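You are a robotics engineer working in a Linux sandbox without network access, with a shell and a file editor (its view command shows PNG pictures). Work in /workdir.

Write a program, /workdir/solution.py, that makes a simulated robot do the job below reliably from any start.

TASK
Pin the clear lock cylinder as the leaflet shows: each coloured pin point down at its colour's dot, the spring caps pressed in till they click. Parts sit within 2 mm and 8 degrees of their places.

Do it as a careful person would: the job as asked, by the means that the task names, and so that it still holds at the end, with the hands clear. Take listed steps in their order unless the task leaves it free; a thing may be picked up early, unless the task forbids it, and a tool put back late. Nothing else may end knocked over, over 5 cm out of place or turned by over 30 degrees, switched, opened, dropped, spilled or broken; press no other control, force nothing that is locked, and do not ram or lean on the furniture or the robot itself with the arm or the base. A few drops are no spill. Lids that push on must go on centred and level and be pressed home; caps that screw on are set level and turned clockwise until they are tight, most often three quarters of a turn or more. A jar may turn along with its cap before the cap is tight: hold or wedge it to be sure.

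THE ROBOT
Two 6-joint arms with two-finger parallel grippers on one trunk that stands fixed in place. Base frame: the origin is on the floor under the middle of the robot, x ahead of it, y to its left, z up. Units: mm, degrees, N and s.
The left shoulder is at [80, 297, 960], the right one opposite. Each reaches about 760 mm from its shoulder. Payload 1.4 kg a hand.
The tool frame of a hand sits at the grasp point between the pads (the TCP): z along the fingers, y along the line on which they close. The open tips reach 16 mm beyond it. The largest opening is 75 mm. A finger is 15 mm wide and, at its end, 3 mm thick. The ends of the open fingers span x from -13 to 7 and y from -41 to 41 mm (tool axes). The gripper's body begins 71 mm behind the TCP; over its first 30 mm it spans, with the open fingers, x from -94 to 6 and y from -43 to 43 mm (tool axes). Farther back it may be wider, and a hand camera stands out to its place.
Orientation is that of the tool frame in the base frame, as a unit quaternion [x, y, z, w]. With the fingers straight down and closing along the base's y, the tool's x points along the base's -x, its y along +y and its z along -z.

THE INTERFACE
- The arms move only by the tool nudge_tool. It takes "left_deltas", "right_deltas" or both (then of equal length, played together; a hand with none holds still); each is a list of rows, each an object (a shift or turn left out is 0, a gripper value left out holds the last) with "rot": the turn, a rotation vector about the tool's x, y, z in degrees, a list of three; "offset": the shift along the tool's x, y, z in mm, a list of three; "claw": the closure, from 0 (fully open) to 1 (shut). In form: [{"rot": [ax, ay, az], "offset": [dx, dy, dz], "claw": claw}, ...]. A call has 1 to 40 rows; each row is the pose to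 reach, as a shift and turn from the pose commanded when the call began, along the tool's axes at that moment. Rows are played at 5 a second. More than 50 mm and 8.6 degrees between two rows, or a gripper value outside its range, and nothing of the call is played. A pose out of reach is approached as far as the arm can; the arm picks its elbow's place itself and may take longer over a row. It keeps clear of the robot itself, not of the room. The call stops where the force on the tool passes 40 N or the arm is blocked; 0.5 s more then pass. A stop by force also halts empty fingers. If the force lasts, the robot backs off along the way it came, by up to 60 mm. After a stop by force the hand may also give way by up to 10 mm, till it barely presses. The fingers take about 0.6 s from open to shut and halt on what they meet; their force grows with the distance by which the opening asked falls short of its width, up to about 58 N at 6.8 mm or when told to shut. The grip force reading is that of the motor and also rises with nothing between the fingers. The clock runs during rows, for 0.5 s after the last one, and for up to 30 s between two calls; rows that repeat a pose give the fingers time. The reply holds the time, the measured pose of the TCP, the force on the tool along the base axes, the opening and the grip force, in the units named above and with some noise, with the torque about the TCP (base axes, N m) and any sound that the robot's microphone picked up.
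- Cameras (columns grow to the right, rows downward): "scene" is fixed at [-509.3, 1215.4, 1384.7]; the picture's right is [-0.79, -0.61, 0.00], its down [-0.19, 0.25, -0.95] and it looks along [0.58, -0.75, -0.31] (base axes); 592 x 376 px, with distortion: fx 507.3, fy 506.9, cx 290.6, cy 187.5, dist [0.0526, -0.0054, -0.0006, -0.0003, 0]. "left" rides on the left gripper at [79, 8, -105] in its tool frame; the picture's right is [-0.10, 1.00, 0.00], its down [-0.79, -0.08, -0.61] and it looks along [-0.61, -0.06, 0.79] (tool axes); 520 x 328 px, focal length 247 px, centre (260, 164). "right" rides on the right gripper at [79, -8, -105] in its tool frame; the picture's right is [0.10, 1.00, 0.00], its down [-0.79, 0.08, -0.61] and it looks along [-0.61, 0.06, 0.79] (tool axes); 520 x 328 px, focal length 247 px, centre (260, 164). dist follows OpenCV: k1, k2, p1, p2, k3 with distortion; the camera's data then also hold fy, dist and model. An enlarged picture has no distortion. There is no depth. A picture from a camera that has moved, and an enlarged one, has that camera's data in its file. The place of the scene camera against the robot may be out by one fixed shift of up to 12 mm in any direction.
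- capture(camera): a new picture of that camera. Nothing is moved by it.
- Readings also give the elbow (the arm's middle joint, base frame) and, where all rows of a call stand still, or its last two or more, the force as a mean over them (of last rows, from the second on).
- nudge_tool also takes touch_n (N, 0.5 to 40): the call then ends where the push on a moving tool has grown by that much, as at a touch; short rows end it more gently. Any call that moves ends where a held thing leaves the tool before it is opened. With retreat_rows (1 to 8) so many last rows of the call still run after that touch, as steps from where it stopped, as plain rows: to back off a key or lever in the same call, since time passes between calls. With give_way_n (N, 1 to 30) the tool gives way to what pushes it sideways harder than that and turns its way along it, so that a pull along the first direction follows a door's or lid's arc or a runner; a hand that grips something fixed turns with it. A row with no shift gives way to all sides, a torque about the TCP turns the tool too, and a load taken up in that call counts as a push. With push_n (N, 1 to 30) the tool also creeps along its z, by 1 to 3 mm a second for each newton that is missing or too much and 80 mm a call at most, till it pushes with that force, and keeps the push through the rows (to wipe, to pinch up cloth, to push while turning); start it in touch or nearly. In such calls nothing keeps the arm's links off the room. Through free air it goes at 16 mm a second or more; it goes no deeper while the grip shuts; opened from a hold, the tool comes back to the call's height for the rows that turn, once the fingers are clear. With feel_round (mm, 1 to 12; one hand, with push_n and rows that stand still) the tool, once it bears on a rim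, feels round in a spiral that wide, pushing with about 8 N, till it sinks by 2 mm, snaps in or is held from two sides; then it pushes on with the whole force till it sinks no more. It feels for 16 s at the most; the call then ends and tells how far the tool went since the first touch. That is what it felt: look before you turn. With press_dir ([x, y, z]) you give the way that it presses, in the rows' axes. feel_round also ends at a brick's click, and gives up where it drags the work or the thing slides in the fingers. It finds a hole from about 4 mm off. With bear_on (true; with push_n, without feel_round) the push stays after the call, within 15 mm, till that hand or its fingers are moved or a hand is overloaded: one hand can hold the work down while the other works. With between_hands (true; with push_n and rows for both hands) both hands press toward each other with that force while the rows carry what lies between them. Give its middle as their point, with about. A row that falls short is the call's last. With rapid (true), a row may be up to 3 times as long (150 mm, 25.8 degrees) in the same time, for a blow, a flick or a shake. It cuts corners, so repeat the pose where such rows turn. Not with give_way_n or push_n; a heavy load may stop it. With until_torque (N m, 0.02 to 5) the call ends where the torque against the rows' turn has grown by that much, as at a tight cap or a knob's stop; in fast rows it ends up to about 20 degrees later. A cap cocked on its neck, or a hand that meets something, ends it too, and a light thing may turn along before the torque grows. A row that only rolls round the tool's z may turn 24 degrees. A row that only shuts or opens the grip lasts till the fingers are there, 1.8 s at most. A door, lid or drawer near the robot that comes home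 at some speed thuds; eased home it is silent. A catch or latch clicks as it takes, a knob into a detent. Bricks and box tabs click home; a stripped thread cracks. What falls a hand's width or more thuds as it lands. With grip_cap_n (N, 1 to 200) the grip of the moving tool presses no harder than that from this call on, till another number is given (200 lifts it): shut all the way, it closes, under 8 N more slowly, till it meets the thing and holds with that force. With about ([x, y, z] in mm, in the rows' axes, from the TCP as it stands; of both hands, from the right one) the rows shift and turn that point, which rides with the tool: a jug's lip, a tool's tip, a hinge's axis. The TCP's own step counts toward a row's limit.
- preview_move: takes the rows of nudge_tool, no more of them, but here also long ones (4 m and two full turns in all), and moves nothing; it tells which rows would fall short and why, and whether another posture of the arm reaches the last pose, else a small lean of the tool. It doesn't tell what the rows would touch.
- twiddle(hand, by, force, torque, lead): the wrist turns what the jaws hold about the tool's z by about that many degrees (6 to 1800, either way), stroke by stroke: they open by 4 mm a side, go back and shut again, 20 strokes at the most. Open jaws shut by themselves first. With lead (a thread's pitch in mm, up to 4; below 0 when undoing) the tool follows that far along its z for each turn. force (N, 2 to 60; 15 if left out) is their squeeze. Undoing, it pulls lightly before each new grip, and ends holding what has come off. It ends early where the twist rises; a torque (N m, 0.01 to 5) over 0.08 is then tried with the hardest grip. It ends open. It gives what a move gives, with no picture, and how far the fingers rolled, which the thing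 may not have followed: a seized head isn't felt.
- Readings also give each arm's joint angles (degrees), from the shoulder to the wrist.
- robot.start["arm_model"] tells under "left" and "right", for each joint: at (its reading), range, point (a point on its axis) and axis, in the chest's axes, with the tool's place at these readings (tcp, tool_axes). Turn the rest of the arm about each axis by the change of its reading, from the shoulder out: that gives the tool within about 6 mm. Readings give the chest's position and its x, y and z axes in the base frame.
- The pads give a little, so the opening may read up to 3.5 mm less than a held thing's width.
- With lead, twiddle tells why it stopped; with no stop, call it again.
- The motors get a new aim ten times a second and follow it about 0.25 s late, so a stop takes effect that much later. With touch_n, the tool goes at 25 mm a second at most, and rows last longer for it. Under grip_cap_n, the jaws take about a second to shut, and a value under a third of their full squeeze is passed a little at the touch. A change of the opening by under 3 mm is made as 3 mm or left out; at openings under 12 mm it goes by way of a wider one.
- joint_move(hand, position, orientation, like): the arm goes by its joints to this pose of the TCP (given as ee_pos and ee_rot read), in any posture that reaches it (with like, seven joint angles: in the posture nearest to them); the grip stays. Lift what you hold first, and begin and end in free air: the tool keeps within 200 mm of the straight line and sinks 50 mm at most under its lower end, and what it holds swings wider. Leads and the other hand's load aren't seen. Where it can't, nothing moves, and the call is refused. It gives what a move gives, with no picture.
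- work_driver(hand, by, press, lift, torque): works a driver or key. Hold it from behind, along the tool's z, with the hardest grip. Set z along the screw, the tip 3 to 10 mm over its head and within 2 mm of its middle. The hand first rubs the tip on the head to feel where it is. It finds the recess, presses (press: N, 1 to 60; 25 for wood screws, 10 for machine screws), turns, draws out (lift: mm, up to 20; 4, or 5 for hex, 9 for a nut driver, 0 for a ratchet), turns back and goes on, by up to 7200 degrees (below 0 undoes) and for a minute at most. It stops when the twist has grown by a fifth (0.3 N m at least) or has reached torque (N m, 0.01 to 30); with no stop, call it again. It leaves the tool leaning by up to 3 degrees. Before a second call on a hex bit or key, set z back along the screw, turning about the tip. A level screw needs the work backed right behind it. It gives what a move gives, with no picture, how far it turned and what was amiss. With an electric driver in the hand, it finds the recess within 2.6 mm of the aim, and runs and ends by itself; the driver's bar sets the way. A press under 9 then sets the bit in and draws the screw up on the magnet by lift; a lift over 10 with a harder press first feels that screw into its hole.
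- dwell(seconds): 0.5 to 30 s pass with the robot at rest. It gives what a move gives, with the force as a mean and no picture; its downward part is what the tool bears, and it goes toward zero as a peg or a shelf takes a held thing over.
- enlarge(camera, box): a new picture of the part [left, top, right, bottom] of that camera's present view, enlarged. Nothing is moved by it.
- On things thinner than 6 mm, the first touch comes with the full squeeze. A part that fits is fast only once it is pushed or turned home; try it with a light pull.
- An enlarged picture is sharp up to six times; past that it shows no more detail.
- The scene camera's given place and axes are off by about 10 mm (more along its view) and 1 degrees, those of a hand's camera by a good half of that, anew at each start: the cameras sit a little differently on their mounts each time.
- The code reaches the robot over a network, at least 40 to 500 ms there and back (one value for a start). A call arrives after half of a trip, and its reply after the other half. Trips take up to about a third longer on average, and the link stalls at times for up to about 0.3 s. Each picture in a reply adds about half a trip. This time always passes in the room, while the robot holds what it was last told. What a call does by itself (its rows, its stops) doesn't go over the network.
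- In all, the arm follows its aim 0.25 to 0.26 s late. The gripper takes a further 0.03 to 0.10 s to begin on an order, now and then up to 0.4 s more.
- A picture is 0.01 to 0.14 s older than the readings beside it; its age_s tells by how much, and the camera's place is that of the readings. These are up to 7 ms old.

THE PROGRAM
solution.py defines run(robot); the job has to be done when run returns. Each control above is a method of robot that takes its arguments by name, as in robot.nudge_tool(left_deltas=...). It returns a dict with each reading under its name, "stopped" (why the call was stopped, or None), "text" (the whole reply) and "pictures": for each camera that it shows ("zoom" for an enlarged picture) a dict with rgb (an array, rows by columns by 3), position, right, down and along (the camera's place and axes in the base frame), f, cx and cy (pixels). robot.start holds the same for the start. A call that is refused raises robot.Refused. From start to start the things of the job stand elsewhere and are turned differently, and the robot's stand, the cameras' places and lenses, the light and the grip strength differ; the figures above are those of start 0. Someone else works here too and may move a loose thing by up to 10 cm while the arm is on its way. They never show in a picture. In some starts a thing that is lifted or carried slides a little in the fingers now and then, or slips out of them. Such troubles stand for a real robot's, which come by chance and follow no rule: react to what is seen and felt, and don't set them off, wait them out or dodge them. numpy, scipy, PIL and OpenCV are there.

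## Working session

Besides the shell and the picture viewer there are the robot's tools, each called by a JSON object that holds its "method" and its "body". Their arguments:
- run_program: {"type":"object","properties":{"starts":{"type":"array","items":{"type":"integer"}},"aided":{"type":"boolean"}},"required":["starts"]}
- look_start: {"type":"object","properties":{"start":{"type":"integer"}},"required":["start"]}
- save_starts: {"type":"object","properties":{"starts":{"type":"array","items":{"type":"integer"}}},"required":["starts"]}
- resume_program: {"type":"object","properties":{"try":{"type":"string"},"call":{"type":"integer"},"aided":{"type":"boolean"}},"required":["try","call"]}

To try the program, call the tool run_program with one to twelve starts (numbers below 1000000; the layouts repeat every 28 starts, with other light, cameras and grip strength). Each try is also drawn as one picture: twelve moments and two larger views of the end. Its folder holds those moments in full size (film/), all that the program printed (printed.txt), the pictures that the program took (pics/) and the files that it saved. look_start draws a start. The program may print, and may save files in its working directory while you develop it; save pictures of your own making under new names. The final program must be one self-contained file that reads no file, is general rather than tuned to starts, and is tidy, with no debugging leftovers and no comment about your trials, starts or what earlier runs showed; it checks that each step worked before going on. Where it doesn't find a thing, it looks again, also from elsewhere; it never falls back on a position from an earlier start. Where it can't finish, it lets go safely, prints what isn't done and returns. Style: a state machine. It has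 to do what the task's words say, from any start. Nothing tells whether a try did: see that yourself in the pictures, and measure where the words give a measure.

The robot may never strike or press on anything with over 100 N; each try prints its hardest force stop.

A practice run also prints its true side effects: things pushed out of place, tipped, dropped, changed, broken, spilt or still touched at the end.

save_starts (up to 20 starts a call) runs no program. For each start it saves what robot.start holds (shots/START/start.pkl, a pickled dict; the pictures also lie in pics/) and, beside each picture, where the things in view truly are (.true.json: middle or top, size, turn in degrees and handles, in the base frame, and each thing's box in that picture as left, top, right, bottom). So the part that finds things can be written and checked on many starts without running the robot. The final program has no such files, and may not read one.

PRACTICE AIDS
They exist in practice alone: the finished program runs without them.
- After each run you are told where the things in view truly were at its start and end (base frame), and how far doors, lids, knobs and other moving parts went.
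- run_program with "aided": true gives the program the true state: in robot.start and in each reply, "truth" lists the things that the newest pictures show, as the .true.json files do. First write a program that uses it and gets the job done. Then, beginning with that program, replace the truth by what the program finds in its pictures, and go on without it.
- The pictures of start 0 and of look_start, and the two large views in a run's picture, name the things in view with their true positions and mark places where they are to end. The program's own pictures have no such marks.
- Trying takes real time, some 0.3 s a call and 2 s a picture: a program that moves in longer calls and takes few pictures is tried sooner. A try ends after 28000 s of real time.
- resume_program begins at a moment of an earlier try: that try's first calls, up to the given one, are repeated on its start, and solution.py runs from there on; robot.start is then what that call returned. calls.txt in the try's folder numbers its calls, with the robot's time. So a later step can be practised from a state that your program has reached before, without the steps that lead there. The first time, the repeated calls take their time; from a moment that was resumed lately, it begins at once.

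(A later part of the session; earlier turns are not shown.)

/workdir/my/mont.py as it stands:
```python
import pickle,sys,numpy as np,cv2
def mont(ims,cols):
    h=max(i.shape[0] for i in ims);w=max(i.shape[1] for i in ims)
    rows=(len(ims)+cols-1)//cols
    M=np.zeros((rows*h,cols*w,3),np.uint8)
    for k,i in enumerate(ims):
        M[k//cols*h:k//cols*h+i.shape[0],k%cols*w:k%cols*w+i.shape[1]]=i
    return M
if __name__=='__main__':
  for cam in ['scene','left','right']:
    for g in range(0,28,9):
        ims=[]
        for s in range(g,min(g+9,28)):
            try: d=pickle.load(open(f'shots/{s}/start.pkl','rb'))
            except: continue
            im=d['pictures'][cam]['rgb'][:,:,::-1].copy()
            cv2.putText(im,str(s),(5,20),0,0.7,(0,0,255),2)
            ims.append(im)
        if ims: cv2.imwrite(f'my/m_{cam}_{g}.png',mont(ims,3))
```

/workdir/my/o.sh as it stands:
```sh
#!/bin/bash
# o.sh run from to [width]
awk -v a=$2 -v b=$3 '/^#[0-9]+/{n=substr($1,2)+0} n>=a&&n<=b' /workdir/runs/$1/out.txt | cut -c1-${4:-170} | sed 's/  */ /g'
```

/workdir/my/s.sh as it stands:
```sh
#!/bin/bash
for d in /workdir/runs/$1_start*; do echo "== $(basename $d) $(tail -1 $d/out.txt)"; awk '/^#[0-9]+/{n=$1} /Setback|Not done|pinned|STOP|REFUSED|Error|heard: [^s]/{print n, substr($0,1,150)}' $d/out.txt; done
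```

{"method": "run_program", "body": {"starts": [112,107,109,110,113,115,116,118,122,124]}}

```text
start 112: the program ran to its end; ended at 1252 s after 635 calls; force stops 0; side effects: none; picture: runs/037_start112/film.png
truly, at the start (base frame, mm): cylinder core middle [419.0, -459.0, 767.0], turned 166.0 degrees; giant key middle [582.0, -181.0, 780.0], turned -90.0 degrees; green key pin middle [389.0, 156.0, 763.0], turned 73.0 degrees; driver pin middle [551.0, 348.0, 750.0], turned 129.0 degrees; purple key pin middle [440.0, 185.0, 768.0], turned -90.0 degrees; driver pin middle [525.0, 240.0, 761.0], turned -90.0 degrees; orange key pin middle [486.0, 314.0, 765.0], turned 48.0 degrees; driver pin middle [516.0, 203.0, 761.0], turned 134.0 degrees; red key pin middle [423.0, 363.0, 746.0], turned 176.0 degrees; driver pin middle [623.0, 298.0, 761.0], turned -145.0 degrees; yellow key pin middle [344.0, 273.0, 762.0], turned 66.0 degrees; driver pin middle [583.0, 240.0, 761.0], turned -90.0 degrees; blue key pin middle [440.0, 240.0, 766.0], turned -90.0 degrees; driver pin middle [583.0, 155.0, 761.0], turned -33.0 degrees; spring cap middle [378.0, 118.0, 771.0], turned -90.0 degrees; spring cap middle [378.0, 76.0, 771.0], turned -90.0 degrees
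truly, at the end (base frame, mm): cylinder core middle [495.0, 31.0, 798.0], turned -90.0 degrees; giant key middle [494.0, -1.0, 793.0], turned -90.0 degrees; green key pin middle [495.0, 85.0, 810.0], turned 72.0 degrees; driver pin middle [494.0, 67.0, 833.0], turned 100.0 degrees; purple key pin middle [494.0, 68.0, 806.0], turned -110.0 degrees; driver pin middle [494.0, 14.0, 833.0], turned -108.0 degrees; orange key pin middle [495.0, 49.0, 809.0], turned 18.0 degrees; driver pin middle [495.0, 49.0, 833.0], turned 108.0 degrees; red key pin middle [494.0, 31.0, 813.0], turned -12.0 degrees; driver pin middle [494.0, 85.0, 833.0], turned -166.0 degrees; yellow key pin middle [495.0, 14.0, 812.0], turned 42.0 degrees; driver pin middle [495.0, -5.0, 833.0], turned -119.0 degrees; blue key pin middle [495.0, -5.0, 807.0], turned -113.0 degrees; driver pin middle [495.0, 32.0, 833.0], turned -44.0 degrees; spring cap middle [495.0, 85.0, 863.0], turned -62.0 degrees; spring cap middle [495.0, 67.0, 863.0], turned -95.0 degrees

start 107: the program ran to its end; ended at 2231 s after 1128 calls; force stops 0; side effects: cyl cap5 on the floor; picture: runs/037_start107/film.png
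truly, at the start (base frame, mm): cylinder core middle [495.0, -204.0, 780.0], turned -90.0 degrees; giant key middle [682.0, -181.0, 780.0], turned -90.0 degrees; green key pin middle [482.0, 185.0, 763.0], turned -90.0 degrees; driver pin middle [621.0, 356.0, 750.0], turned 50.0 degrees; purple key pin middle [521.0, 179.0, 768.0], turned -178.0 degrees; driver pin middle [588.0, 257.0, 761.0], turned 8.0 degrees; orange key pin middle [506.0, 382.0, 754.0], turned -68.0 degrees; driver pin middle [625.0, 185.0, 761.0], turned -90.0 degrees; red key pin middle [490.0, 315.0, 760.0], turned 154.0 degrees; driver pin middle [719.0, 349.0, 750.0], turned 103.0 degrees; yellow key pin middle [432.0, 217.0, 751.0], turned -68.0 degrees; driver pin middle [690.0, 258.0, 761.0], turned -49.0 degrees; blue key pin middle [540.0, 240.0, 766.0], turned -90.0 degrees; driver pin middle [683.0, 185.0, 761.0], turned -90.0 degrees; spring cap middle [492.0, 142.0, 758.0], turned 18.0 degrees; spring cap middle [478.0, 76.0, 771.0], turned -90.0 degrees
truly, at the end (base frame, mm): cylinder core middle [596.0, 31.0, 798.0], turned -90.0 degrees; giant key middle [596.0, -1.0, 793.0], turned -90.0 degrees; green key pin middle [596.0, 85.0, 810.0], turned -108.0 degrees; spring cap middle [595.0, 85.0, 863.0], turned -137.0 degrees; spring cap middle [596.0, 67.0, 863.0], turned -89.0 degrees; spring cap middle [596.0, 31.0, 863.0], turned -164.0 degrees; spring cap middle [596.0, 13.0, 863.0], turned -93.0 degrees; spring cap middle [596.0, -5.0, 863.0], turned -73.0 degrees

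start 109: the program ran to its end; ended at 1021 s after 650 calls; force stops 0; side effects: none; picture: runs/037_start109/film.png
truly, at the start (base frame, mm): cylinder core middle [425.0, -285.0, 775.0], turned 150.0 degrees; giant key middle [632.0, -181.0, 780.0], turned -90.0 degrees; green key pin middle [436.0, 160.0, 763.0], turned 133.0 degrees; driver pin middle [557.0, 371.0, 750.0], turned 32.0 degrees; purple key pin middle [490.0, 185.0, 768.0], turned -90.0 degrees; driver pin middle [610.0, 211.0, 761.0], turned -145.0 degrees; orange key pin middle [534.0, 323.0, 765.0], turned 109.0 degrees; driver pin middle [578.0, 164.0, 761.0], turned -90.0 degrees; red key pin middle [458.0, 354.0, 750.0], turned 83.0 degrees; driver pin middle [681.0, 317.0, 761.0], turned -105.0 degrees; yellow key pin middle [432.0, 240.0, 762.0], turned -90.0 degrees; driver pin middle [633.0, 240.0, 761.0], turned -90.0 degrees; blue key pin middle [514.0, 240.0, 766.0], turned -90.0 degrees; driver pin middle [656.0, 182.0, 761.0], turned -71.0 degrees; spring cap middle [428.0, 118.0, 771.0], turned -90.0 degrees; spring cap middle [403.0, 84.0, 758.0], turned 66.0 degrees
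truly, at the end (base frame, mm): cylinder core middle [545.0, 32.0, 798.0], turned -90.0 degrees; giant key middle [545.0, 0.0, 793.0], turned -90.0 degrees; driver pin middle [544.0, 86.0, 833.0], turned 7.0 degrees; purple key pin middle [545.0, 68.0, 806.0], turned -100.0 degrees; driver pin middle [544.0, 31.0, 833.0], turned -163.0 degrees; orange key pin middle [545.0, 50.0, 809.0], turned 79.0 degrees; driver pin middle [545.0, 67.0, 833.0], turned -108.0 degrees; red key pin middle [545.0, 31.0, 813.0], turned 116.0 degrees; driver pin middle [545.0, 49.0, 833.0], turned -136.0 degrees; yellow key pin middle [544.0, 13.0, 812.0], turned -105.0 degrees; driver pin middle [544.0, 13.0, 833.0], turned -103.0 degrees; blue key pin middle [545.0, -5.0, 807.0], turned -119.0 degrees; driver pin middle [545.0, -4.0, 833.0], turned -109.0 degrees; spring cap middle [545.0, 67.0, 863.0], turned -89.0 degrees; spring cap middle [545.0, 85.0, 863.0], turned 141.0 degrees; spring cap middle [545.0, 31.0, 863.0], turned -68.0 degrees

start 110: the program ran to its end; ended at 1090 s after 723 calls; force stops 0; side effects: none; picture: runs/037_start110/film.png
truly, at the start (base frame, mm): cylinder core middle [567.0, -384.0, 777.0], turned -96.0 degrees; giant key middle [632.0, -331.0, 780.0], turned -90.0 degrees; green key pin middle [398.0, 1.0, 763.0], turned 130.0 degrees; driver pin middle [607.0, 177.0, 761.0], turned 70.0 degrees; purple key pin middle [530.0, 19.0, 768.0], turned 99.0 degrees; driver pin middle [575.0, 90.0, 761.0], turned -90.0 degrees; orange key pin middle [491.0, 218.0, 754.0], turned -37.0 degrees; driver pin middle [575.0, 35.0, 761.0], turned -90.0 degrees; red key pin middle [454.0, 184.0, 760.0], turned 152.0 degrees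; driver pin middle [633.0, 145.0, 761.0], turned -90.0 degrees; yellow key pin middle [398.0, 116.0, 762.0], turned 29.0 degrees; driver pin middle [660.0, 73.0, 761.0], turned -151.0 degrees; blue key pin middle [493.0, 54.0, 766.0], turned -105.0 degrees; driver pin middle [633.0, 35.0, 761.0], turned -90.0 degrees; spring cap middle [404.0, -35.0, 758.0], turned 4.0 degrees; spring cap middle [360.0, -90.0, 747.0], turned -21.0 degrees
truly, at the end (base frame, mm): cylinder core middle [545.0, -118.0, 798.0], turned -90.0 degrees; giant key middle [652.0, -317.0, 767.0], turned -91.0 degrees; green key pin middle [398.0, 1.0, 763.0], turned 130.0 degrees; driver pin middle [607.0, 177.0, 761.0], turned 70.0 degrees; purple key pin middle [530.0, 19.0, 768.0], turned 99.0 degrees; driver pin middle [575.0, 90.0, 761.0], turned -90.0 degrees; orange key pin middle [491.0, 218.0, 754.0], turned -37.0 degrees; driver pin middle [575.0, 35.0, 761.0], turned -90.0 degrees; red key pin middle [454.0, 184.0, 760.0], turned 152.0 degrees; driver pin middle [633.0, 145.0, 761.0], turned -90.0 degrees; yellow key pin middle [398.0, 116.0, 762.0], turned 29.0 degrees; driver pin middle [660.0, 73.0, 761.0], turned -151.0 degrees; blue key pin middle [493.0, 54.0, 766.0], turned -105.0 degrees; driver pin middle [633.0, 35.0, 761.0], turned -90.0 degrees; spring cap middle [404.0, -35.0, 758.0], turned 4.0 degrees; spring cap middle [360.0, -90.0, 747.0], turned -21.0 degrees

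start 113: the program ran to its end; ended at 1596 s after 849 calls; force stops 0; side effects: none; picture: runs/037_start113/film.png
truly, at the start (base frame, mm): cylinder core middle [579.0, -310.0, 777.0], turned 21.0 degrees; giant key middle [682.0, -231.0, 780.0], turned -90.0 degrees; green key pin middle [455.0, 113.0, 763.0], turned -65.0 degrees; driver pin middle [621.0, 301.0, 746.0], turned -6.0 degrees; purple key pin middle [540.0, 135.0, 768.0], turned -90.0 degrees; driver pin middle [650.0, 210.0, 761.0], turned 1.0 degrees; orange key pin middle [500.0, 287.0, 765.0], turned -112.0 degrees; driver pin middle [562.0, 95.0, 761.0], turned 44.0 degrees; red key pin middle [482.0, 245.0, 760.0], turned -90.0 degrees; driver pin middle [674.0, 305.0, 746.0], turned -179.0 degrees; yellow key pin middle [461.0, 204.0, 762.0], turned 48.0 degrees; driver pin middle [683.0, 190.0, 761.0], turned -90.0 degrees; blue key pin middle [540.0, 190.0, 766.0], turned -90.0 degrees; driver pin middle [691.0, 103.0, 761.0], turned 25.0 degrees; spring cap middle [478.0, 68.0, 771.0], turned -90.0 degrees; spring cap middle [396.0, 57.0, 747.0], turned -19.0 degrees
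truly, at the end (base frame, mm): cylinder core middle [594.0, -18.0, 798.0], turned -90.0 degrees; giant key middle [594.0, -50.0, 793.0], turned -90.0 degrees; green key pin middle [594.0, 36.0, 810.0], turned -76.0 degrees; driver pin middle [594.0, -36.0, 833.0], turned -54.0 degrees; purple key pin middle [594.0, 18.0, 806.0], turned -105.0 degrees; driver pin middle [595.0, 0.0, 833.0], turned -15.0 degrees; orange key pin middle [594.0, 0.0, 809.0], turned -136.0 degrees; driver pin middle [594.0, 36.0, 833.0], turned 48.0 degrees; red key pin middle [593.0, -19.0, 813.0], turned -105.0 degrees; driver pin middle [594.0, -54.0, 833.0], turned 137.0 degrees; yellow key pin middle [595.0, -36.0, 812.0], turned 14.0 degrees; driver pin middle [594.0, 18.0, 833.0], turned -92.0 degrees; blue key pin middle [594.0, -54.0, 807.0], turned -105.0 degrees; driver pin middle [594.0, -19.0, 833.0], turned 9.0 degrees; spring cap middle [594.0, 18.0, 863.0], turned -64.0 degrees; spring cap middle [594.0, 36.0, 863.0], turned 104.0 degrees

start 115: the program ran to its end; ended at 1538 s after 767 calls; force stops 0; side effects: none; picture: runs/037_start115/film.png
truly, at the start (base frame, mm): cylinder core middle [492.0, -418.0, 778.0], turned -159.0 degrees; giant key middle [632.0, -331.0, 780.0], turned -90.0 degrees; green key pin middle [402.0, 41.0, 763.0], turned -79.0 degrees; driver pin middle [526.0, 216.0, 750.0], turned -104.0 degrees; purple key pin middle [490.0, 35.0, 768.0], turned -90.0 degrees; driver pin middle [547.0, 75.0, 761.0], turned -132.0 degrees; orange key pin middle [458.0, 229.0, 754.0], turned -33.0 degrees; driver pin middle [525.0, 41.0, 761.0], turned 82.0 degrees; red key pin middle [429.0, 202.0, 746.0], turned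 5.0 degrees; driver pin middle [659.0, 170.0, 761.0], turned 16.0 degrees; yellow key pin middle [417.0, 109.0, 762.0], turned 20.0 degrees; driver pin middle [658.0, 68.0, 761.0], turned -44.0 degrees; blue key pin middle [490.0, 90.0, 766.0], turned -90.0 degrees; driver pin middle [602.0, 5.0, 761.0], turned -140.0 degrees; spring cap middle [403.0, -16.0, 758.0], turned -88.0 degrees; spring cap middle [428.0, -74.0, 771.0], turned -90.0 degrees
truly, at the end (base frame, mm): cylinder core middle [545.0, -118.0, 798.0], turned -90.0 degrees; giant key middle [544.0, -150.0, 793.0], turned -90.0 degrees; driver pin middle [545.0, -118.0, 833.0], turned -132.0 degrees; orange key pin middle [545.0, -100.0, 809.0], turned -39.0 degrees; driver pin middle [545.0, -154.0, 833.0], turned 78.0 degrees; red key pin middle [545.0, -118.0, 813.0], turned -80.0 degrees; driver pin middle [545.0, -100.0, 833.0], turned -12.0 degrees; yellow key pin middle [545.0, -136.0, 812.0], turned -12.0 degrees; driver pin middle [545.0, -82.0, 833.0], turned -64.0 degrees; driver pin middle [544.0, -137.0, 833.0], turned -145.0 degrees; spring cap middle [545.0, -64.0, 863.0], turned -106.0 degrees; spring cap middle [545.0, -82.0, 863.0], turned -106.0 degrees; spring cap middle [545.0, -100.0, 863.0], turned -136.0 degrees; spring cap middle [545.0, -154.0, 863.0], turned 135.0 degrees; spring cap middle [545.0, -136.0, 863.0], turned -56.0 degrees; spring cap middle [545.0, -118.0, 863.0], turned -56.0 degrees

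start 116: the program ran to its end; ended at 1423 s after 706 calls; force stops 0; side effects: none; picture: runs/037_start116/film.png
truly, at the start (base frame, mm): cylinder core middle [461.0, -386.0, 777.0], turned 73.0 degrees; giant key middle [582.0, -331.0, 780.0], turned -90.0 degrees; green key pin middle [375.0, -1.0, 763.0], turned -20.0 degrees; driver pin middle [559.0, 158.0, 761.0], turned 39.0 degrees; purple key pin middle [440.0, 35.0, 768.0], turned -90.0 degrees; driver pin middle [493.0, 100.0, 757.0], turned 71.0 degrees; orange key pin middle [464.0, 203.0, 754.0], turned -29.0 degrees; driver pin middle [501.0, 53.0, 761.0], turned -6.0 degrees; red key pin middle [379.0, 198.0, 750.0], turned -28.0 degrees; driver pin middle [619.0, 228.0, 750.0], turned -27.0 degrees; yellow key pin middle [346.0, 120.0, 762.0], turned -136.0 degrees; driver pin middle [583.0, 90.0, 761.0], turned -90.0 degrees; blue key pin middle [440.0, 90.0, 766.0], turned -90.0 degrees; driver pin middle [612.0, 13.0, 761.0], turned 117.0 degrees; spring cap middle [378.0, -32.0, 771.0], turned -90.0 degrees; spring cap middle [348.0, -73.0, 758.0], turned 107.0 degrees
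truly, at the end (base frame, mm): cylinder core middle [495.0, -118.0, 798.0], turned -90.0 degrees; giant key middle [494.0, -150.0, 793.0], turned -90.0 degrees; green key pin middle [495.0, -64.0, 810.0], turned -45.0 degrees; driver pin middle [495.0, -137.0, 833.0], turned 18.0 degrees; purple key pin middle [494.0, -82.0, 806.0], turned -135.0 degrees; driver pin middle [495.0, -155.0, 833.0], turned -52.0 degrees; orange key pin middle [495.0, -100.0, 809.0], turned -28.0 degrees; driver pin middle [495.0, -83.0, 833.0], turned -23.0 degrees; red key pin middle [495.0, -119.0, 813.0], turned -97.0 degrees; driver pin middle [495.0, -65.0, 833.0], turned -50.0 degrees; yellow key pin middle [494.0, -136.0, 812.0], turned -163.0 degrees; driver pin middle [494.0, -100.0, 833.0], turned -101.0 degrees; blue key pin middle [494.0, -155.0, 807.0], turned -87.0 degrees; driver pin middle [495.0, -118.0, 833.0], turned 96.0 degrees; spring cap middle [495.0, -83.0, 863.0], turned -102.0 degrees; spring cap middle [495.0, -65.0, 863.0], turned 123.0 degrees

start 118: the program ran to its end; ended at 1325 s after 738 calls; force stops 0; side effects: none; picture: runs/037_start118/film.png
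truly, at the start (base frame, mm): cylinder core middle [495.0, -340.0, 777.0], turned -109.0 degrees; giant key middle [582.0, -281.0, 780.0], turned -90.0 degrees; green key pin middle [410.0, 91.0, 763.0], turned -63.0 degrees; driver pin middle [524.0, 232.0, 761.0], turned 159.0 degrees; purple key pin middle [440.0, 85.0, 768.0], turned -90.0 degrees; driver pin middle [515.0, 108.0, 759.0], turned 5.0 degrees; orange key pin middle [482.0, 271.0, 754.0], turned -58.0 degrees; driver pin middle [508.0, 60.0, 761.0], turned -2.0 degrees; red key pin middle [399.0, 283.0, 750.0], turned 159.0 degrees; driver pin middle [557.0, 199.0, 761.0], turned 112.0 degrees; yellow key pin middle [332.0, 180.0, 751.0], turned -77.0 degrees; driver pin middle [561.0, 110.0, 761.0], turned 132.0 degrees; blue key pin middle [474.0, 133.0, 766.0], turned -1.0 degrees; driver pin middle [568.0, 58.0, 761.0], turned 41.0 degrees; spring cap middle [304.0, 5.0, 747.0], turned -3.0 degrees; spring cap middle [378.0, -24.0, 771.0], turned -90.0 degrees
truly, at the end (base frame, mm): cylinder core middle [494.0, -68.0, 798.0], turned -90.0 degrees; giant key middle [494.0, -100.0, 793.0], turned -90.0 degrees; green key pin middle [495.0, -14.0, 810.0], turned -73.0 degrees; driver pin middle [494.0, -104.0, 833.0], turned -154.0 degrees; orange key pin middle [494.0, -50.0, 809.0], turned -113.0 degrees; driver pin middle [494.0, -32.0, 833.0], turned 21.0 degrees; red key pin middle [495.0, -68.0, 813.0], turned 119.0 degrees; driver pin middle [494.0, -51.0, 833.0], turned 73.0 degrees; yellow key pin middle [494.0, -87.0, 812.0], turned -68.0 degrees; driver pin middle [495.0, -69.0, 833.0], turned 113.0 degrees; driver pin middle [495.0, -86.0, 833.0], turned 32.0 degrees; spring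 cap middle [494.0, -14.0, 863.0], turned 45.0 degrees; spring cap middle [494.0, -50.0, 863.0], turned -109.0 degrees; spring cap middle [494.0, -32.0, 863.0], turned 74.0 degrees; spring cap middle [494.0, -104.0, 863.0], turned 139.0 degrees; spring cap middle [494.0, -86.0, 863.0], turned -90.0 degrees

start 122: the program ran to its end; ended at 1425 s after 809 calls; force stops 0; side effects: none; picture: runs/037_start122/film.png
truly, at the start (base frame, mm): cylinder core middle [430.0, -233.0, 777.0], turned -9.0 degrees; giant key middle [582.0, -131.0, 780.0], turned -90.0 degrees; green key pin middle [351.0, 250.0, 763.0], turned -11.0 degrees; driver pin middle [513.0, 443.0, 750.0], turned -173.0 degrees; purple key pin middle [440.0, 235.0, 768.0], turned -90.0 degrees; driver pin middle [500.0, 297.0, 761.0], turned 68.0 degrees; orange key pin middle [453.0, 402.0, 754.0], turned -105.0 degrees; driver pin middle [478.0, 236.0, 761.0], turned -22.0 degrees; red key pin middle [401.0, 425.0, 750.0], turned -125.0 degrees; driver pin middle [615.0, 431.0, 750.0], turned -39.0 degrees; yellow key pin middle [361.0, 301.0, 762.0], turned -50.0 degrees; driver pin middle [554.0, 290.0, 761.0], turned -133.0 degrees; blue key pin middle [440.0, 290.0, 766.0], turned -90.0 degrees; driver pin middle [583.0, 235.0, 761.0], turned -90.0 degrees; spring cap middle [352.0, 175.0, 758.0], turned 43.0 degrees; spring cap middle [378.0, 126.0, 771.0], turned -90.0 degrees
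truly, at the end (base frame, mm): cylinder core middle [494.0, 82.0, 798.0], turned -90.0 degrees; giant key middle [494.0, 50.0, 793.0], turned -90.0 degrees; green key pin middle [495.0, 136.0, 810.0], turned -19.0 degrees; driver pin middle [495.0, 46.0, 833.0], turned 73.0 degrees; purple key pin middle [494.0, 118.0, 806.0], turned -94.0 degrees; driver pin middle [494.0, 81.0, 833.0], turned 50.0 degrees; orange key pin middle [494.0, 100.0, 809.0], turned -164.0 degrees; driver pin middle [495.0, 100.0, 833.0], turned -29.0 degrees; red key pin middle [495.0, 82.0, 813.0], turned -168.0 degrees; driver pin middle [495.0, 117.0, 833.0], turned -80.0 degrees; yellow key pin middle [495.0, 64.0, 812.0], turned -76.0 degrees; driver pin middle [494.0, 64.0, 833.0], turned -165.0 degrees; blue key pin middle [495.0, 46.0, 807.0], turned -121.0 degrees; driver pin middle [495.0, 136.0, 833.0], turned -109.0 degrees; spring cap middle [494.0, 136.0, 863.0], turned 129.0 degrees; spring cap middle [494.0, 118.0, 863.0], turned -12.0 degrees

start 124: the program ran to its end; ended at 1318 s after 648 calls; force stops 0; side effects: none; picture: runs/037_start124/film.png
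truly, at the start (base frame, mm): cylinder core middle [425.0, -316.0, 773.0], turned 89.0 degrees; giant key middle [532.0, -181.0, 780.0], turned -90.0 degrees; green key pin middle [293.0, 167.0, 763.0], turned -12.0 degrees; driver pin middle [437.0, 311.0, 761.0], turned 60.0 degrees; purple key pin middle [390.0, 185.0, 768.0], turned -90.0 degrees; driver pin middle [507.0, 248.0, 761.0], turned 123.0 degrees; orange key pin middle [403.0, 363.0, 754.0], turned -76.0 degrees; driver pin middle [494.0, 170.0, 761.0], turned -42.0 degrees; red key pin middle [333.0, 371.0, 750.0], turned -26.0 degrees; driver pin middle [557.0, 272.0, 761.0], turned -125.0 degrees; yellow key pin middle [361.0, 233.0, 762.0], turned -165.0 degrees; driver pin middle [581.0, 202.0, 761.0], turned 20.0 degrees; blue key pin middle [413.0, 256.0, 766.0], turned -113.0 degrees; driver pin middle [533.0, 185.0, 761.0], turned -90.0 degrees; spring cap middle [360.0, 152.0, 758.0], turned 24.0 degrees; spring cap middle [328.0, 76.0, 771.0], turned -90.0 degrees
truly, at the end (base frame, mm): cylinder core middle [445.0, 32.0, 798.0], turned -90.0 degrees; giant key middle [444.0, 0.0, 793.0], turned -90.0 degrees; driver pin middle [445.0, 67.0, 833.0], turned 18.0 degrees; purple key pin middle [445.0, 67.0, 806.0], turned -105.0 degrees; driver pin middle [445.0, 49.0, 833.0], turned 104.0 degrees; orange key pin middle [444.0, 49.0, 809.0], turned -141.0 degrees; driver pin middle [444.0, 86.0, 833.0], turned -49.0 degrees; red key pin middle [445.0, 32.0, 813.0], turned -73.0 degrees; driver pin middle [445.0, 13.0, 833.0], turned -155.0 degrees; yellow key pin middle [444.0, 14.0, 812.0], turned 76.0 degrees; driver pin middle [444.0, -4.0, 833.0], turned -17.0 degrees; blue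 key pin middle [444.0, -4.0, 807.0], turned -131.0 degrees; driver pin middle [445.0, 32.0, 833.0], turned -106.0 degrees; spring cap middle [445.0, 85.0, 863.0], turned 121.0 degrees; spring cap middle [445.0, 67.0, 863.0], turned -45.0 degrees; spring cap middle [445.0, 49.0, 863.0], turned -140.0 degrees
```

```bash
cd /workdir; my/s.sh 037
```

```text
== 037_start107 calls 1128 real 2321 cpu 355
#320 Setback: the driver is not where it was seen
#407 #407 STOP stopped in row 8 (left hand): the held thing left the tool; the commanded pose is now the measured one []
#407 Setback: the driver slipped out of the fingers
#488 Setback: the fingers missed the driver
#495 Setback: the driver is not where it was seen
#747 #747 STOP stopped in row 11 (right hand): the held thing left the tool; the commanded pose is now the measured one []
#748 #748 heard: thud, thud
#748 Setback: the cap slipped out of the fingers
#841 Setback: no cap is found within reach
#908 Setback: the cap is not where it was seen
#1000 Setback: no cap is found within reach
#1063 Setback: no cap is found within reach
#1126 Setback: no cap is found within reach
#1127 Not done: chamber 3 lacks its spring cap
== 037_start109 calls 650 real 1425 cpu 112
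#315 Setback: the left hand cannot reach
#649 The cylinder is pinned.
== 037_start110 calls 723 real 1159 cpu 170
#154 #154 STOP stopped in row 9 (right hand): the held thing left the tool; the commanded pose is now the measured one []
#154 Setback: the key slipped out of the fingers
#246 Setback: no key is found within reach
#305 Setback: no key is found within reach
#365 Setback: no key is found within reach
#424 Setback: no key is found within reach
#484 Setback: no key is found within reach
#543 Setback: no key is found within reach
#603 Setback: no key is found within reach
#662 Setback: no key is found within reach
#721 Setback: no key is found within reach
#722 Not done: the key is not in; chamber 1 lacks its key pin; chamber 2 lacks its key pin; chamber 3 lacks its key pin; chamber 4 lacks its key pin; chamb
== 037_start112 calls 635 real 1562 cpu 148
#634 The cylinder is pinned.
== 037_start113 calls 849 real 1983 cpu 219
#520 Setback: the fingers missed the driver
#525 Setback: the driver lies otherwise than was thought
#542 Setback: the fingers missed the driver
#547 Setback: the driver is not where it was seen
#848 The cylinder is pinned.
== 037_start115 calls 767 real 1819 cpu 158
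#631 #631 STOP stopped in row 8 (right hand): the held thing left the tool; the commanded pose is now the measured one []
#631 Setback: the cap slipped out of the fingers
#657 #657 STOP stopped in row 4 (right hand): the held thing left the tool; the commanded pose is now the measured one []
#657 Setback: the cap slipped out of the fingers
#766 The cylinder is pinned.
== 037_start116 calls 706 real 1824 cpu 264
#345 Setback: the driver is not where it was seen
#573 Setback: the cap lies otherwise than was thought
#622 Setback: the cap lies otherwise than was thought
#705 The cylinder is pinned.
== 037_start118 calls 738 real 1778 cpu 209
#271 Setback: the yellow is not where it was seen
#449 Setback: the driver lies otherwise than was thought
#600 Setback: the cap is not where it was seen
#737 The cylinder is pinned.
== 037_start122 calls 809 real 1835 cpu 208
#136 #136 STOP stopped in row 11 (right hand): the held thing left the tool; the commanded pose is now the measured one []
#136 Setback: the core slipped out of the fingers
#415 #415 STOP stopped in row 14 (left hand): the held thing left the tool; the commanded pose is now the measured one []
#415 #415 heard: thud
#415 Setback: the driver slipped out of the fingers
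#578 #578 STOP None ["right hand out of reach, approached as far as the arm can: row 4 (row 4: the arm would meet the robot's body; short by 3.0 mm and 0.0
#646 Setback: the cap lies otherwise than was thought
#650 Setback: the cap lies otherwise than was thought
#768 Setback: the cap lies otherwise than was thought
#808 The cylinder is pinned.
== 037_start124 calls 648 real 1641 cpu 189
#237 Setback: the yellow is not where it was seen
#647 The cylinder is pinned.
```

```bash
cd /workdir; my/o.sh 037_start110 140 160 200; echo; my/o.sh 037_start107 730 750 200
```

```text
#140 lean pad [ -8.2 -44.9 66.9] F [-5.4, -0.7, -1.0] gap 0.0
#141 glide pad [ -7.1 -55.5 67.2] miss [-1.1 -4.4 -0.3 0.2 0.2 -0.4] F [3.2, 1.0, -0.7] gap 0.0
#141 == check_seat t=265
#144 loc right OK 0.86 [ 0.3 -0. 0.7] lock [ 0.1 0. -0. ]
#144 fit 0.78 (0.78 1) core(-4.8,31.5,58.3 [0.1 0.4 0. ]) d [ 0.1 0.2 -0.5] [ 0.1 0. -0.4]
#144 == choose t=269
#144 PLAN key(82.2,-181.5,44.9 [ 0.2 -0.2 0.1]) right bore None cost 10.16 5.75 1.63 w 63.65 73.65 z [ 0.64 -0.66 -0.38] [-19. 66. 59. 24. 35. 1.]
#144 == approach t=269
#148 loc right OK 0.8 [-0.1 0.9 -0.6] lock [ 0.1 0. -0. ]
#148 fit 0.74 (0.74 1) key(82.0,-181.2,44.8 [-0.1 -0.8 0.4]) d [-0.2 0.3 -0.1] [-0.3 0.2 0.6]
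#148 == grasp t=274
#149 glide pad [ 82.3 -253.5 39.5] miss [ 1.5 4.5 1.8 -0.5 -0.4 0.3] F [-0.6, 0.3, 1.5] gap 73.9
#152 trim pad [ 84.4 -249.7 41.7] miss [-0.6 0.7 -0.4 -0.7 -0.1 -0.3] F [-3.1, 1.5, 0.4] gap 73.9
#153 grip pad [ 84.3 -249.7 41.8] F [-2.0, 2.0, -0.1] gap 61.7
#154 STOP stopped in row 9 (right hand): the held thing left the tool; the commanded pose is now the measured one []
Setback: the key slipped out of the fingers
#155 == recover t=287
#156 == survey t=289

#730 trim pad [ -3.5 85.5 150.3] miss [-0. -0.6 0.3 0.2 0.2 -0.1] F [2.5, -1.2, 0.1] gap 0.0
#731 glide pad [ -1.6 83.6 149.7] miss [-2. 1.2 -3.2 0.2 0.4 -0. ] F [-1.1, 0.8, 0.6] gap 0.0
#732 lean pad [ -2.3 84.1 149.5] F [1.2, -0.6, 7.1] gap 0.0
#733 lean pad [ -2.9 84.6 148.9] F [-1.5, 0.7, 12.7] gap 0.0
#734 heard: snap
#734 lean pad [ -3. 84. 148.9] F [0.1, -0.6, 16.7] gap 0.0
#735 lean pad [ -2.5 84. 147. ] F [-3.8, 1.5, 1.0] gap 0.0
#736 glide pad [ -4.2 85.2 161.3] miss [ 0.6 -0.3 6.2 -0.2 -0.5 0. ] F [-3.8, 1.5, -0.9] gap 0.0
#736 == choose t=1445
#736 PLAN cap(-144.8,-93.4,18.2 h-85 t84) right hole 2 cost 27.93 8.4 19.51 w 16 26 z [ 0.82 0. -0.57] [ 7. 63. 70. 65. 34. 95.]
#736 == approach t=1445
#740 loc right OK 0.88 [0.5 0.3 0.1] lock [-0.4 0.3 0. ]
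#740 fit 0.76 (0.76 1) cap(-145.1,-93.6,18.0 h-85 t84) d [-0.3 -0.2 -0.1] [-0.2 0.1 0. ]
#740 discord [0.02]
#740 == grasp t=1462
#741 glide pad [-138.1 -114.5 40.9] miss [ 2.8 2.6 3.6 0.3 -0.7 0. ] F [0.2, -0.9, 1.4] gap 25.9
#742 trim pad [-135.6 -113.3 43.5] miss [ 0.3 1.4 1. 0.2 -0.2 -0.1] F [-0.7, -0.5, 0.5] gap 25.9
#743 glide pad [-144.3 -112.7 22.4] miss [ 0.8 0.4 -0.5 -0.5 -0.6 0.3] F [2.0, -0.4, 3.0] gap 25.9
#743 trim pad [-144.3 -112.7 22.4] miss [ 0.8 0.4 -0.5 -0.5 -0.6 0.3] F [2.0, -0.4, 3.0] gap 25.9
#744 glide pad [-144.3 -112.6 22.3] miss [ 0.8 0.3 -2.1 -0.5 -0.5 0.3] F [0.9, -1.4, 3.6] gap 25.9
#745 grip pad [-140.9 -112.3 21.3] F [3.2, -0.5, 3.1] gap 14.8
#746 glide tip [-139. -76.5 20.9] [ 4.8 -56.6] F [1.4, 1.6, -8.0] gap 7.6
#746 == carry t=1475
#747 STOP stopped in row 11 (right hand): the held thing left the tool; the commanded pose is now the measured one []
#748 heard: thud, thud
Setback: the cap slipped out of the fingers
#748 == recover t=1479
#749 == survey t=1481
```

View /workdir/runs/037_start110/film.png

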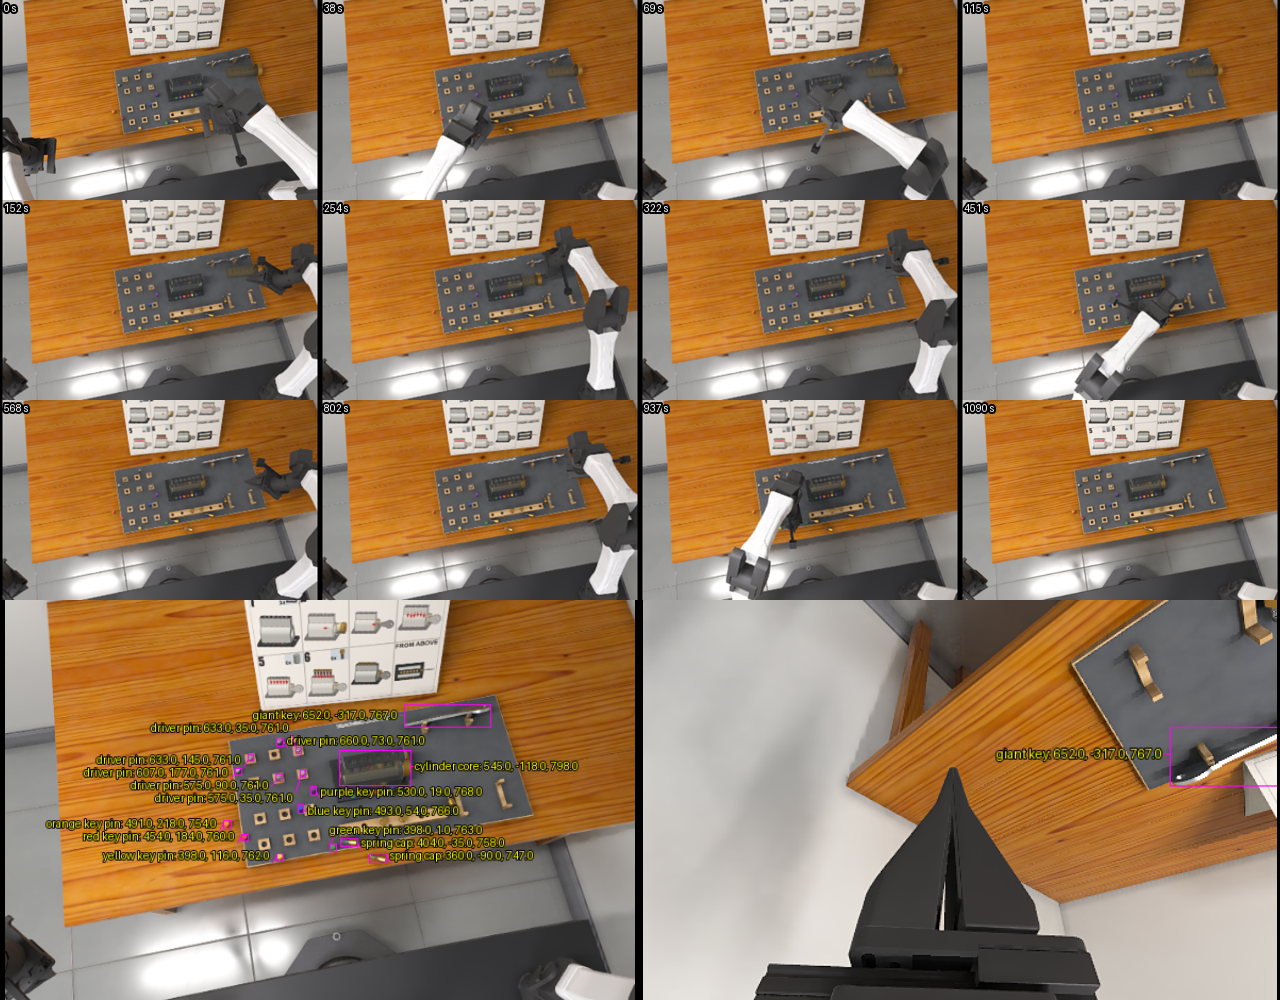

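```bash
cd /workdir; cat > my/slips.py <<'E'
import glob,re,sys,collections
tot=collections.Counter();bad=collections.Counter()
for f in sorted(glob.glob('runs/03[3-9]*/out.txt')+glob.glob('runs/04*/out.txt')):
    L=open(f).read().split('\n');cur=None;out=[]
    for l in L:
        if ' PLAN ' in l:
            if cur: out.append(cur)
            cur=dict(plan=l,gaps=[],slip=None,st='',grip=False)
        if not cur: continue
        m=re.search(r'== (\w+)',l)
        if m: cur['st']=m[1]
        m=re.search(r'gap ([\d.]+)',l)
        if m and (' tip ' in l or (cur['st']=='grasp' and ' grip ' in l)): cur['gaps'].append(float(m[1]))
        if 'slipped' in l: cur['slip']=cur['st']
        if 'missed' in l: cur['slip']='MISS'
    if cur: out.append(cur)
    for c in out:
        if not c['gaps']: continue
        k=re.search(r'PLAN (\w+)',c['plan'])[1];k=k if k in('core','key','driver','cap') else 'pin'
        t=re.search(r' t(\d+)\)',c['plan']);k+='' if not t else '_up' if int(t[1])<10 else '_ly'
        tot[k]+=1
        if c['slip'] or max(c['gaps'])-min(c['gaps'])>1:
            bad[k]+=bool(c['slip']);print(f[5:17],re.sub(r'\s+',' ',c['plan'])[:125],c['slip'],c['gaps'][:4])
print({k:(bad[k],tot[k]) for k in tot})
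E
python3 my/slips.py
```

```text
034_start1/o #1783 PLAN driver(21.3,350.4,5.9 h84 t89) left hole 4 cost 30.91 9.6 19.89 w 12 22 z [ 1. 0. -0.09] [ 8. 66. 57. 40. -9. -76. carry [10.0, 10.0]
034_start3/o #949 PLAN cap(-158.3,24.5,17.2 h-3 t76) right mat None cost 16.18 6 0.3 w 10.2 20.2 z [ 1. 0. -0.] [ 23. 33. 115. 19. 5. 28.] grasp [9.5]
035_start39/ #109 PLAN cap(-169.0,28.1,14.0 h-12 t57) right hole 9 cost 4.74 3.4 1.33 w 16 26 z [ 0.87 0. -0.5 ] [ 30. 39. 100. 29. 4. 34. grasp [14.2]
035_start39/ #760 PLAN cap(-122.0,-92.1,30.9 h-13 t0) right hole 4 cost 5.83 4.8 1.02 w 16 26 z [ 0.42 0. -0.91] [ 18. 21. 124. 6. 0. -6.] grasp [14.2]
035_start44/ #555 PLAN cap(-121.8,75.9,30.5 h177 t0) left hole 1 cost 6.33 4.8 1.51 w 16 26 z [ 0.42 0. -0.91] [-40. 30. 111. 14. -5. 8.] grasp [14.2]
035_start48/ #476 PLAN driver(-95.1,270.3,17.2 h84 t90) left hole 4 cost 25.35 6.4 11.34 w 12 22 z [ 1. 0. -0.09] [ -9. 63. 58. 68. -5. -9 MISS [0.0, 22.1]
036_start53/ #176 PLAN key(82.2,-181.6,44.8 [-0.3 -0.1 -0.2]) right bore None cost 7.89 5.0 1.02 w 63.65 73.65 z [ 0.42 -0.78 -0.45] [-3.  None [61.5, 50.7, 50.5, 50.5]
036_start53/ #707 PLAN cap(-121.8,-50.0,30.6 h-87 t0) left hole 4 cost 7.15 5.2 1.92 w 16 26 z [ 0.57 0. -0.82] [-42. 42. 93. 12. -8. 16.] grasp [14.5]
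036_start65/ #602 PLAN cap(-121.6,-50.0,30.5 h-161 t0) left hole 2 cost 6.45 4.8 1.63 w 16 26 z [ 0.42 0. -0.91] [-44. 42. 91. 27. -9. 13. None [14.3, 15.7, 14.3, 14.3]
036_start84/ #558 PLAN cap(-122.0,34.0,31.1 h164 t0) left hole 3 cost 5.63 3.0 2.58 w 16 26 z [ 0.34 0. -0.94] [-39. 34. 103. 26. -12. 41. grasp [14.2]
037_start107 #400 PLAN driver(90.1,258.0,21.1 h23 t0) left hole 3 cost 9.27 8.0 0.02 w 12 22 z [ 0.71 0. -0.71] [-3. 65. 59. 13. -4. 2.] grasp [10.1]
037_start107 #475 PLAN driver(80.9,269.7,17.1 h103 t90) left hole 5 cost 46.64 9.2 35.87 w 12 22 z [ 0.97 0. -0.26] [ 5. 79. 32. 49. -10.  MISS [0.0, 22.0]
037_start107 #736 PLAN cap(-144.8,-93.4,18.2 h-85 t84) right hole 2 cost 27.93 8.4 19.51 w 16 26 z [ 0.82 0. -0.57] [ 7. 63. 70. 65. 34. 9 carry [14.8, 7.6]
037_start109 #447 PLAN cap(-147.2,83.8,18.5 h-113 t84) left hole 0 cost 8.23 3.2 5.0 w 16 26 z [ 1. 0. -0.09] [-43. 39. 103. 29. 5. 72.] None [15.4, 14.2, 14.2, 14.2]
037_start110 #144 PLAN key(82.2,-181.5,44.9 [ 0.2 -0.2 0.1]) right bore None cost 10.16 5.75 1.63 w 63.65 73.65 z [ 0.64 -0.66 -0.38] [-19 grasp [61.7]
037_start113 #505 PLAN driver(74.6,354.9,5.9 h91 t89) left hole 5 cost 61.71 19.0 37.46 w 16 26 z [ 0.87 -0.25 -0.43] [ 13. 79. 42. 40. -3 MISS [0.0, 25.9]
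037_start113 #526 PLAN driver(81.1,352.8,6.3 h76 t89) left hole 5 cost 57.02 6.4 36.45 w 12 22 z [ 1. 0. -0.09] [ -4. 67. 61. 24. 0. 100.] MISS [0.0, 22.0]
037_start115 #619 PLAN cap(-44.2,-171.5,18.0 h35 t84) right hole 2 cost 6.42 4.4 2.01 w 16 26 z [ 1. 0. -0.09] [ 1. 65. 54. 64. 1. -32.] grasp [14.5]
037_start115 #649 PLAN cap(-40.3,-171.5,18.2 h29 t84) right hole 2 cost 15.98 4.4 11.58 w 16 26 z [ 1. 0. -0.09] [ 0. 67. 48. 67. 1. -27.] carry [14.2, 14.2]
037_start122 #127 PLAN core(-69.7,-283.4,37.7 [-1.2 -1.4 80.9]) right mat None cost 13.9 1.75 2.43 w 49.4 59.4 z [ 0. -1. -0.] [ 8. 45. 89 grasp [48.5]
037_start122 #402 PLAN driver(13.0,393.0,9.9 h-44 t0) left hole 0 cost 6.94 5.6 0.0 w 12 22 z [ 0.09 0. -1. ] [19. 56. 68. 44. -2. -0.] carry [10.3, 10.3]
{'cap_ly': (5, 112), 'core': (1, 43), 'key': (1, 35), 'pin_up': (0, 195), 'driver_up': (2, 186), 'driver_ly': (5, 29), 'cap_up': (4, 121), 'pin_ly': (0, 10)}
```

```bash
cd /workdir; cat my/when.py; cat my/core.py; cat my/lib.py
```

```text
exec(open('/workdir/my/lib.py').read())
# when.py run x y z lo hi [span]
run=sys.argv[1];P=np.array(list(map(float,sys.argv[2:5])));lo,hi=int(sys.argv[5]),int(sys.argv[6]);span=float(sys.argv[7]) if len(sys.argv)>7 else 90
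f=open('runs/'+run+'/views.pk','rb');ims=[]
while True:
    try:x=pickle.load(f)
    except Exception:break
    if x['n']>hi:break
    if x['n']<lo:continue
    x['rgb']=cv2.imdecode(x['rgb'],1);x['free']=cv2.imdecode(x['free'],0);v=mkview(x)
    if v.shows(v.project(P[None]),10)[0]:
        im=crop(v,P,span,120);cv2.putText(im,'%d%s'%(x['n'],x['arm'][0]),(2,12),0,.45,(0,0,255));cv2.drawMarker(im,(60,60),(0,255,0),0,5);ims.append(im)
show(ims[-48:],8,sys.argv[8] if len(sys.argv)>8 else 'a')
exec(open('/workdir/my/lib.py').read())
cv2.setNumThreads(1)
def sviews(run):
    f=open('runs/'+run+'/views.pk','rb');V=[]
    while len(V)<11:
        try:x=pickle.load(f)
        except Exception:break
        if x['size'][0]>1000: x['rgb']=cv2.imdecode(x['rgb'],1);x['free']=cv2.imdecode(x['free'],0);V.append(mkview(x))
    return V
if __name__=='__main__':
  for a in sys.argv[1:]:
    V=survey(int(a))[0] if a.isdigit() else sviews(a)
    if len(V)<3: continue
    S=Search(V);co=bench_spots(6)
    c=[x for x in S.stowed() if x[1].kind=='core']+S.core(co[co[:,1]<-40])
    print(a,len(V),' | '.join('%.2f (%.0f,%.0f,%.0f h%.0f r%.0f)'%(s,*p.middle,heading(p.axis),np.degrees(np.arcsin(p.frame[2,0]))) for s,p in sorted(c,key=lambda e:-e[0])[:4]),flush=True)
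import sys,os,pickle,glob,json,time
sys.path.insert(0,'/workdir/my')
from mont import mont
for _f in sorted(glob.glob('/workdir/src/[a-h]_*.py')):
    exec(compile(open(_f).read(),_f,'exec'))
np.set_printoptions(precision=2,suppress=True,linewidth=220)
def mkview(d):
    v=View.__new__(View);v.__dict__.update(d);return v
def load(p): return pickle.load(open(p,'rb'))
def canvas(v,s=2): return cv2.resize(v.rgb[:,:,::-1].copy(),None,fx=s,fy=s,interpolation=cv2.INTER_CUBIC)
def dots(im,px,s=2,col=(0,255,0),r=1):
    for p in px:
        if np.abs(p).max()<1e4: cv2.circle(im,tuple(np.rint(((p+.5)*s-.5)*16).astype(int).tolist()),int(r*16),col,-1,cv2.LINE_AA,4)
def show(ims,cols,name='a'): cv2.imwrite('/workdir/my/%s.png'%name,mont(ims,cols))
def logs(d):
    f=open(d+'/log.pk','rb');o=[]
    while True:
        try:o.append(pickle.load(f))
        except Exception:return o
def ortho(views,o,u,w,ur,wr,s=4,step=10,gam=1):
    U,W=np.meshgrid(np.arange(ur[0],ur[1],1/s),np.arange(wr[1],wr[0],-1/s));P=np.array(o)+U[...,None]*u+W[...,None]*w
    im=np.zeros((*U.shape,3),np.uint8)
    for v in views:
        px=v.project(P);m=v.shows(px,0);im[m]=sample(v.rgb,px)[m][:,::-1]
    im=(255*(im/255.)**gam).astype(np.uint8)
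    for a in range(-500,500,step):
        for b in range(-500,500,step):
            if ur[0]<=a<ur[1] and wr[0]<b<=wr[1]: cv2.drawMarker(im,(int((a-ur[0])*s),int((wr[1]-b)*s)),(255,255,0),0,4)
        if ur[0]<=a<ur[1]: cv2.putText(im,str(a),(int((a-ur[0])*s)-8,10),0,.33,(255,100,0))
        if wr[0]<a<=wr[1]: cv2.putText(im,str(a),(0,int((wr[1]-a)*s)+3),0,.33,(255,100,0))
    return im
def overlay(v,parts,s=1,r=.7):
    im=canvas(v,s)
    for p in parts:
        rows=p.edges(apply(inv(p.frame),v.eye));P=apply(p.frame,rows[:,0]);P=P[~behind(P,v.eye,SCREENS)];dots(im,v.project(P),s,r=r)
    return im
def moves(d):
    Lg=logs(d);rb=type('R',(),dict(start=Lg[0][2]));A={n:Arm(rb,n) for n in('left','right')};out=dict(left=[],right=[])
    for i,(name,k,r) in enumerate(Lg):
        if name=='joint_move': a=A[k['hand']];a.aim=a.q;a.note(r)
        if name=='nudge_tool':
            for h,a in A.items():
                if h+'_deltas' in k:
                    aims=np.array([a.aim]+[inverse(forward(a.aim)@pose(turn(w['rot']),w['offset'])) for w in k[h+'_deltas']]);q0=a.q;a.aim=aims[-1];a.note(r)
                    out[h].append(dict(n=i,aims=aims,q0=q0,q=a.q,r=r))
    return out
def getarms(path):
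    st,extra,n=load(path);arms=[]
    for d in st:
        a=Arm.__new__(Arm);a.__dict__.update(d);a.wide=mkview(d['wide']);a.__dict__.pop('droop',None);a.sounds='';a.shunned=[];a.held=None if d['held'] is None else Part(*d['held']);a.note(a.reply);arms.append(a)
    arms[0].other,arms[1].other=arms[::-1]
    for a in arms: a.robot=type('R',(),dict(start=load('/workdir/shots/0/start.pkl')))
    return arms,extra
def views(d,lo=0,hi=1e9):
    f=open(d+'/views.pk','rb');o=[]
    while True:
        try:x=pickle.load(f)
        except Exception:return o
        if x['n']>hi: return o
        if x['n']>=lo: x['rgb']=cv2.imdecode(x['rgb'],1);x['free']=cv2.imdecode(x['free'],0);o.append(mkview(x))
def survey(k):
    d='/workdir/sur/%d'%k
    c='/workdir/sur/c%d.pkl'%k
    if not os.path.exists(c):
        pickle.dump([v.__dict__ for v in views(d) if v.size[0]>1000],open(c,'wb'))
    V=[mkview(x) for x in load(c)]
    return V,truth(k)
def truth(k):
    T={}
    for t in load('/workdir/sur/%d/ck_sur.pkl'%k)[1]: T[t['name'],tuple(t['centre'])]=t
    for f in glob.glob('/workdir/shots/%d/pics/*.true.json'%k)+glob.glob('/workdir/shots/%d/*.true.json'%k):
        J=json.load(open(f));J=J if isinstance(J,list) else J.get('things',[])
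        for t in J:
            if 'centre' in t and not any(t['name']==n and norm(np.subtract(c,t['centre']))<4 for n,c in T): T[t['name'],tuple(t['centre'])]=t
    T=list(T.values());key=[t for t in T if 'giant' in t['name']][0]
    o=np.array([key['centre'][0]-82,key['centre'][1]+181,740])
    kind=lambda n:{'cylinder':'core','giant':'key','spring':'cap'}.get(n.split()[0],n.split()[0])
    return [dict(t,at=np.array(t['centre'])-o,kind=kind(t['name'])) for t in T]
def crop(v,P,span=50,n=100):
    w=unit(P-v.eye);r=unit(np.cross(w,EZ) if abs(w[2])<.999 else EX);d=np.cross(w,r)
    g=(np.arange(n)-n/2+.5)*span/n;G=P+g[None,:,None]*r+g[:,None,None]*d
    return sample(v.rgb,v.project(G))[:,:,::-1].copy()
def world(k):
    arms,_=getarms('/workdir/sur/%d/ck_sur.pkl'%k)
    P=[Part(kind,f) for s,kind,f in load('/workdir/sur/w%d.pkl'%k)]
    if k==11:
        P=[p for p in P if norm(p.middle-(-171,62,12))>5]+[Part.at('cap',(-163,58,15),unit([-.75,.5,-.41]))]
    return arms,P
class _U(pickle.Unpickler):
    def persistent_load(s,i): return globals().get(i)
def jl(run,n,name=''):
    j,n,name,Lock.frame=_U(open(sorted(glob.glob('/workdir/runs/%s/ck/%04d_*%s'%(run,n,name)))[0],'rb')).load();return j
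def cks(run): return [(int(os.path.basename(f)[:4]),os.path.basename(f)[9:],f) for f in sorted(glob.glob('/workdir/runs/%s/ck/*'%run))]
def jf(f):
    j,n,name,Lock.frame=_U(open(f,'rb')).load();return j
def overlay(v,parts,s=1,r=.7):
    im=canvas(v,s)
    for p in parts:
        rows=p.edges(apply(inv(p.frame),v.eye));P=apply(p.frame,rows[:,0]);px=v.project(P[~screened(P,v.eye)]);dots(im,px[v.shows(px)],s,r=r)
    return im
```

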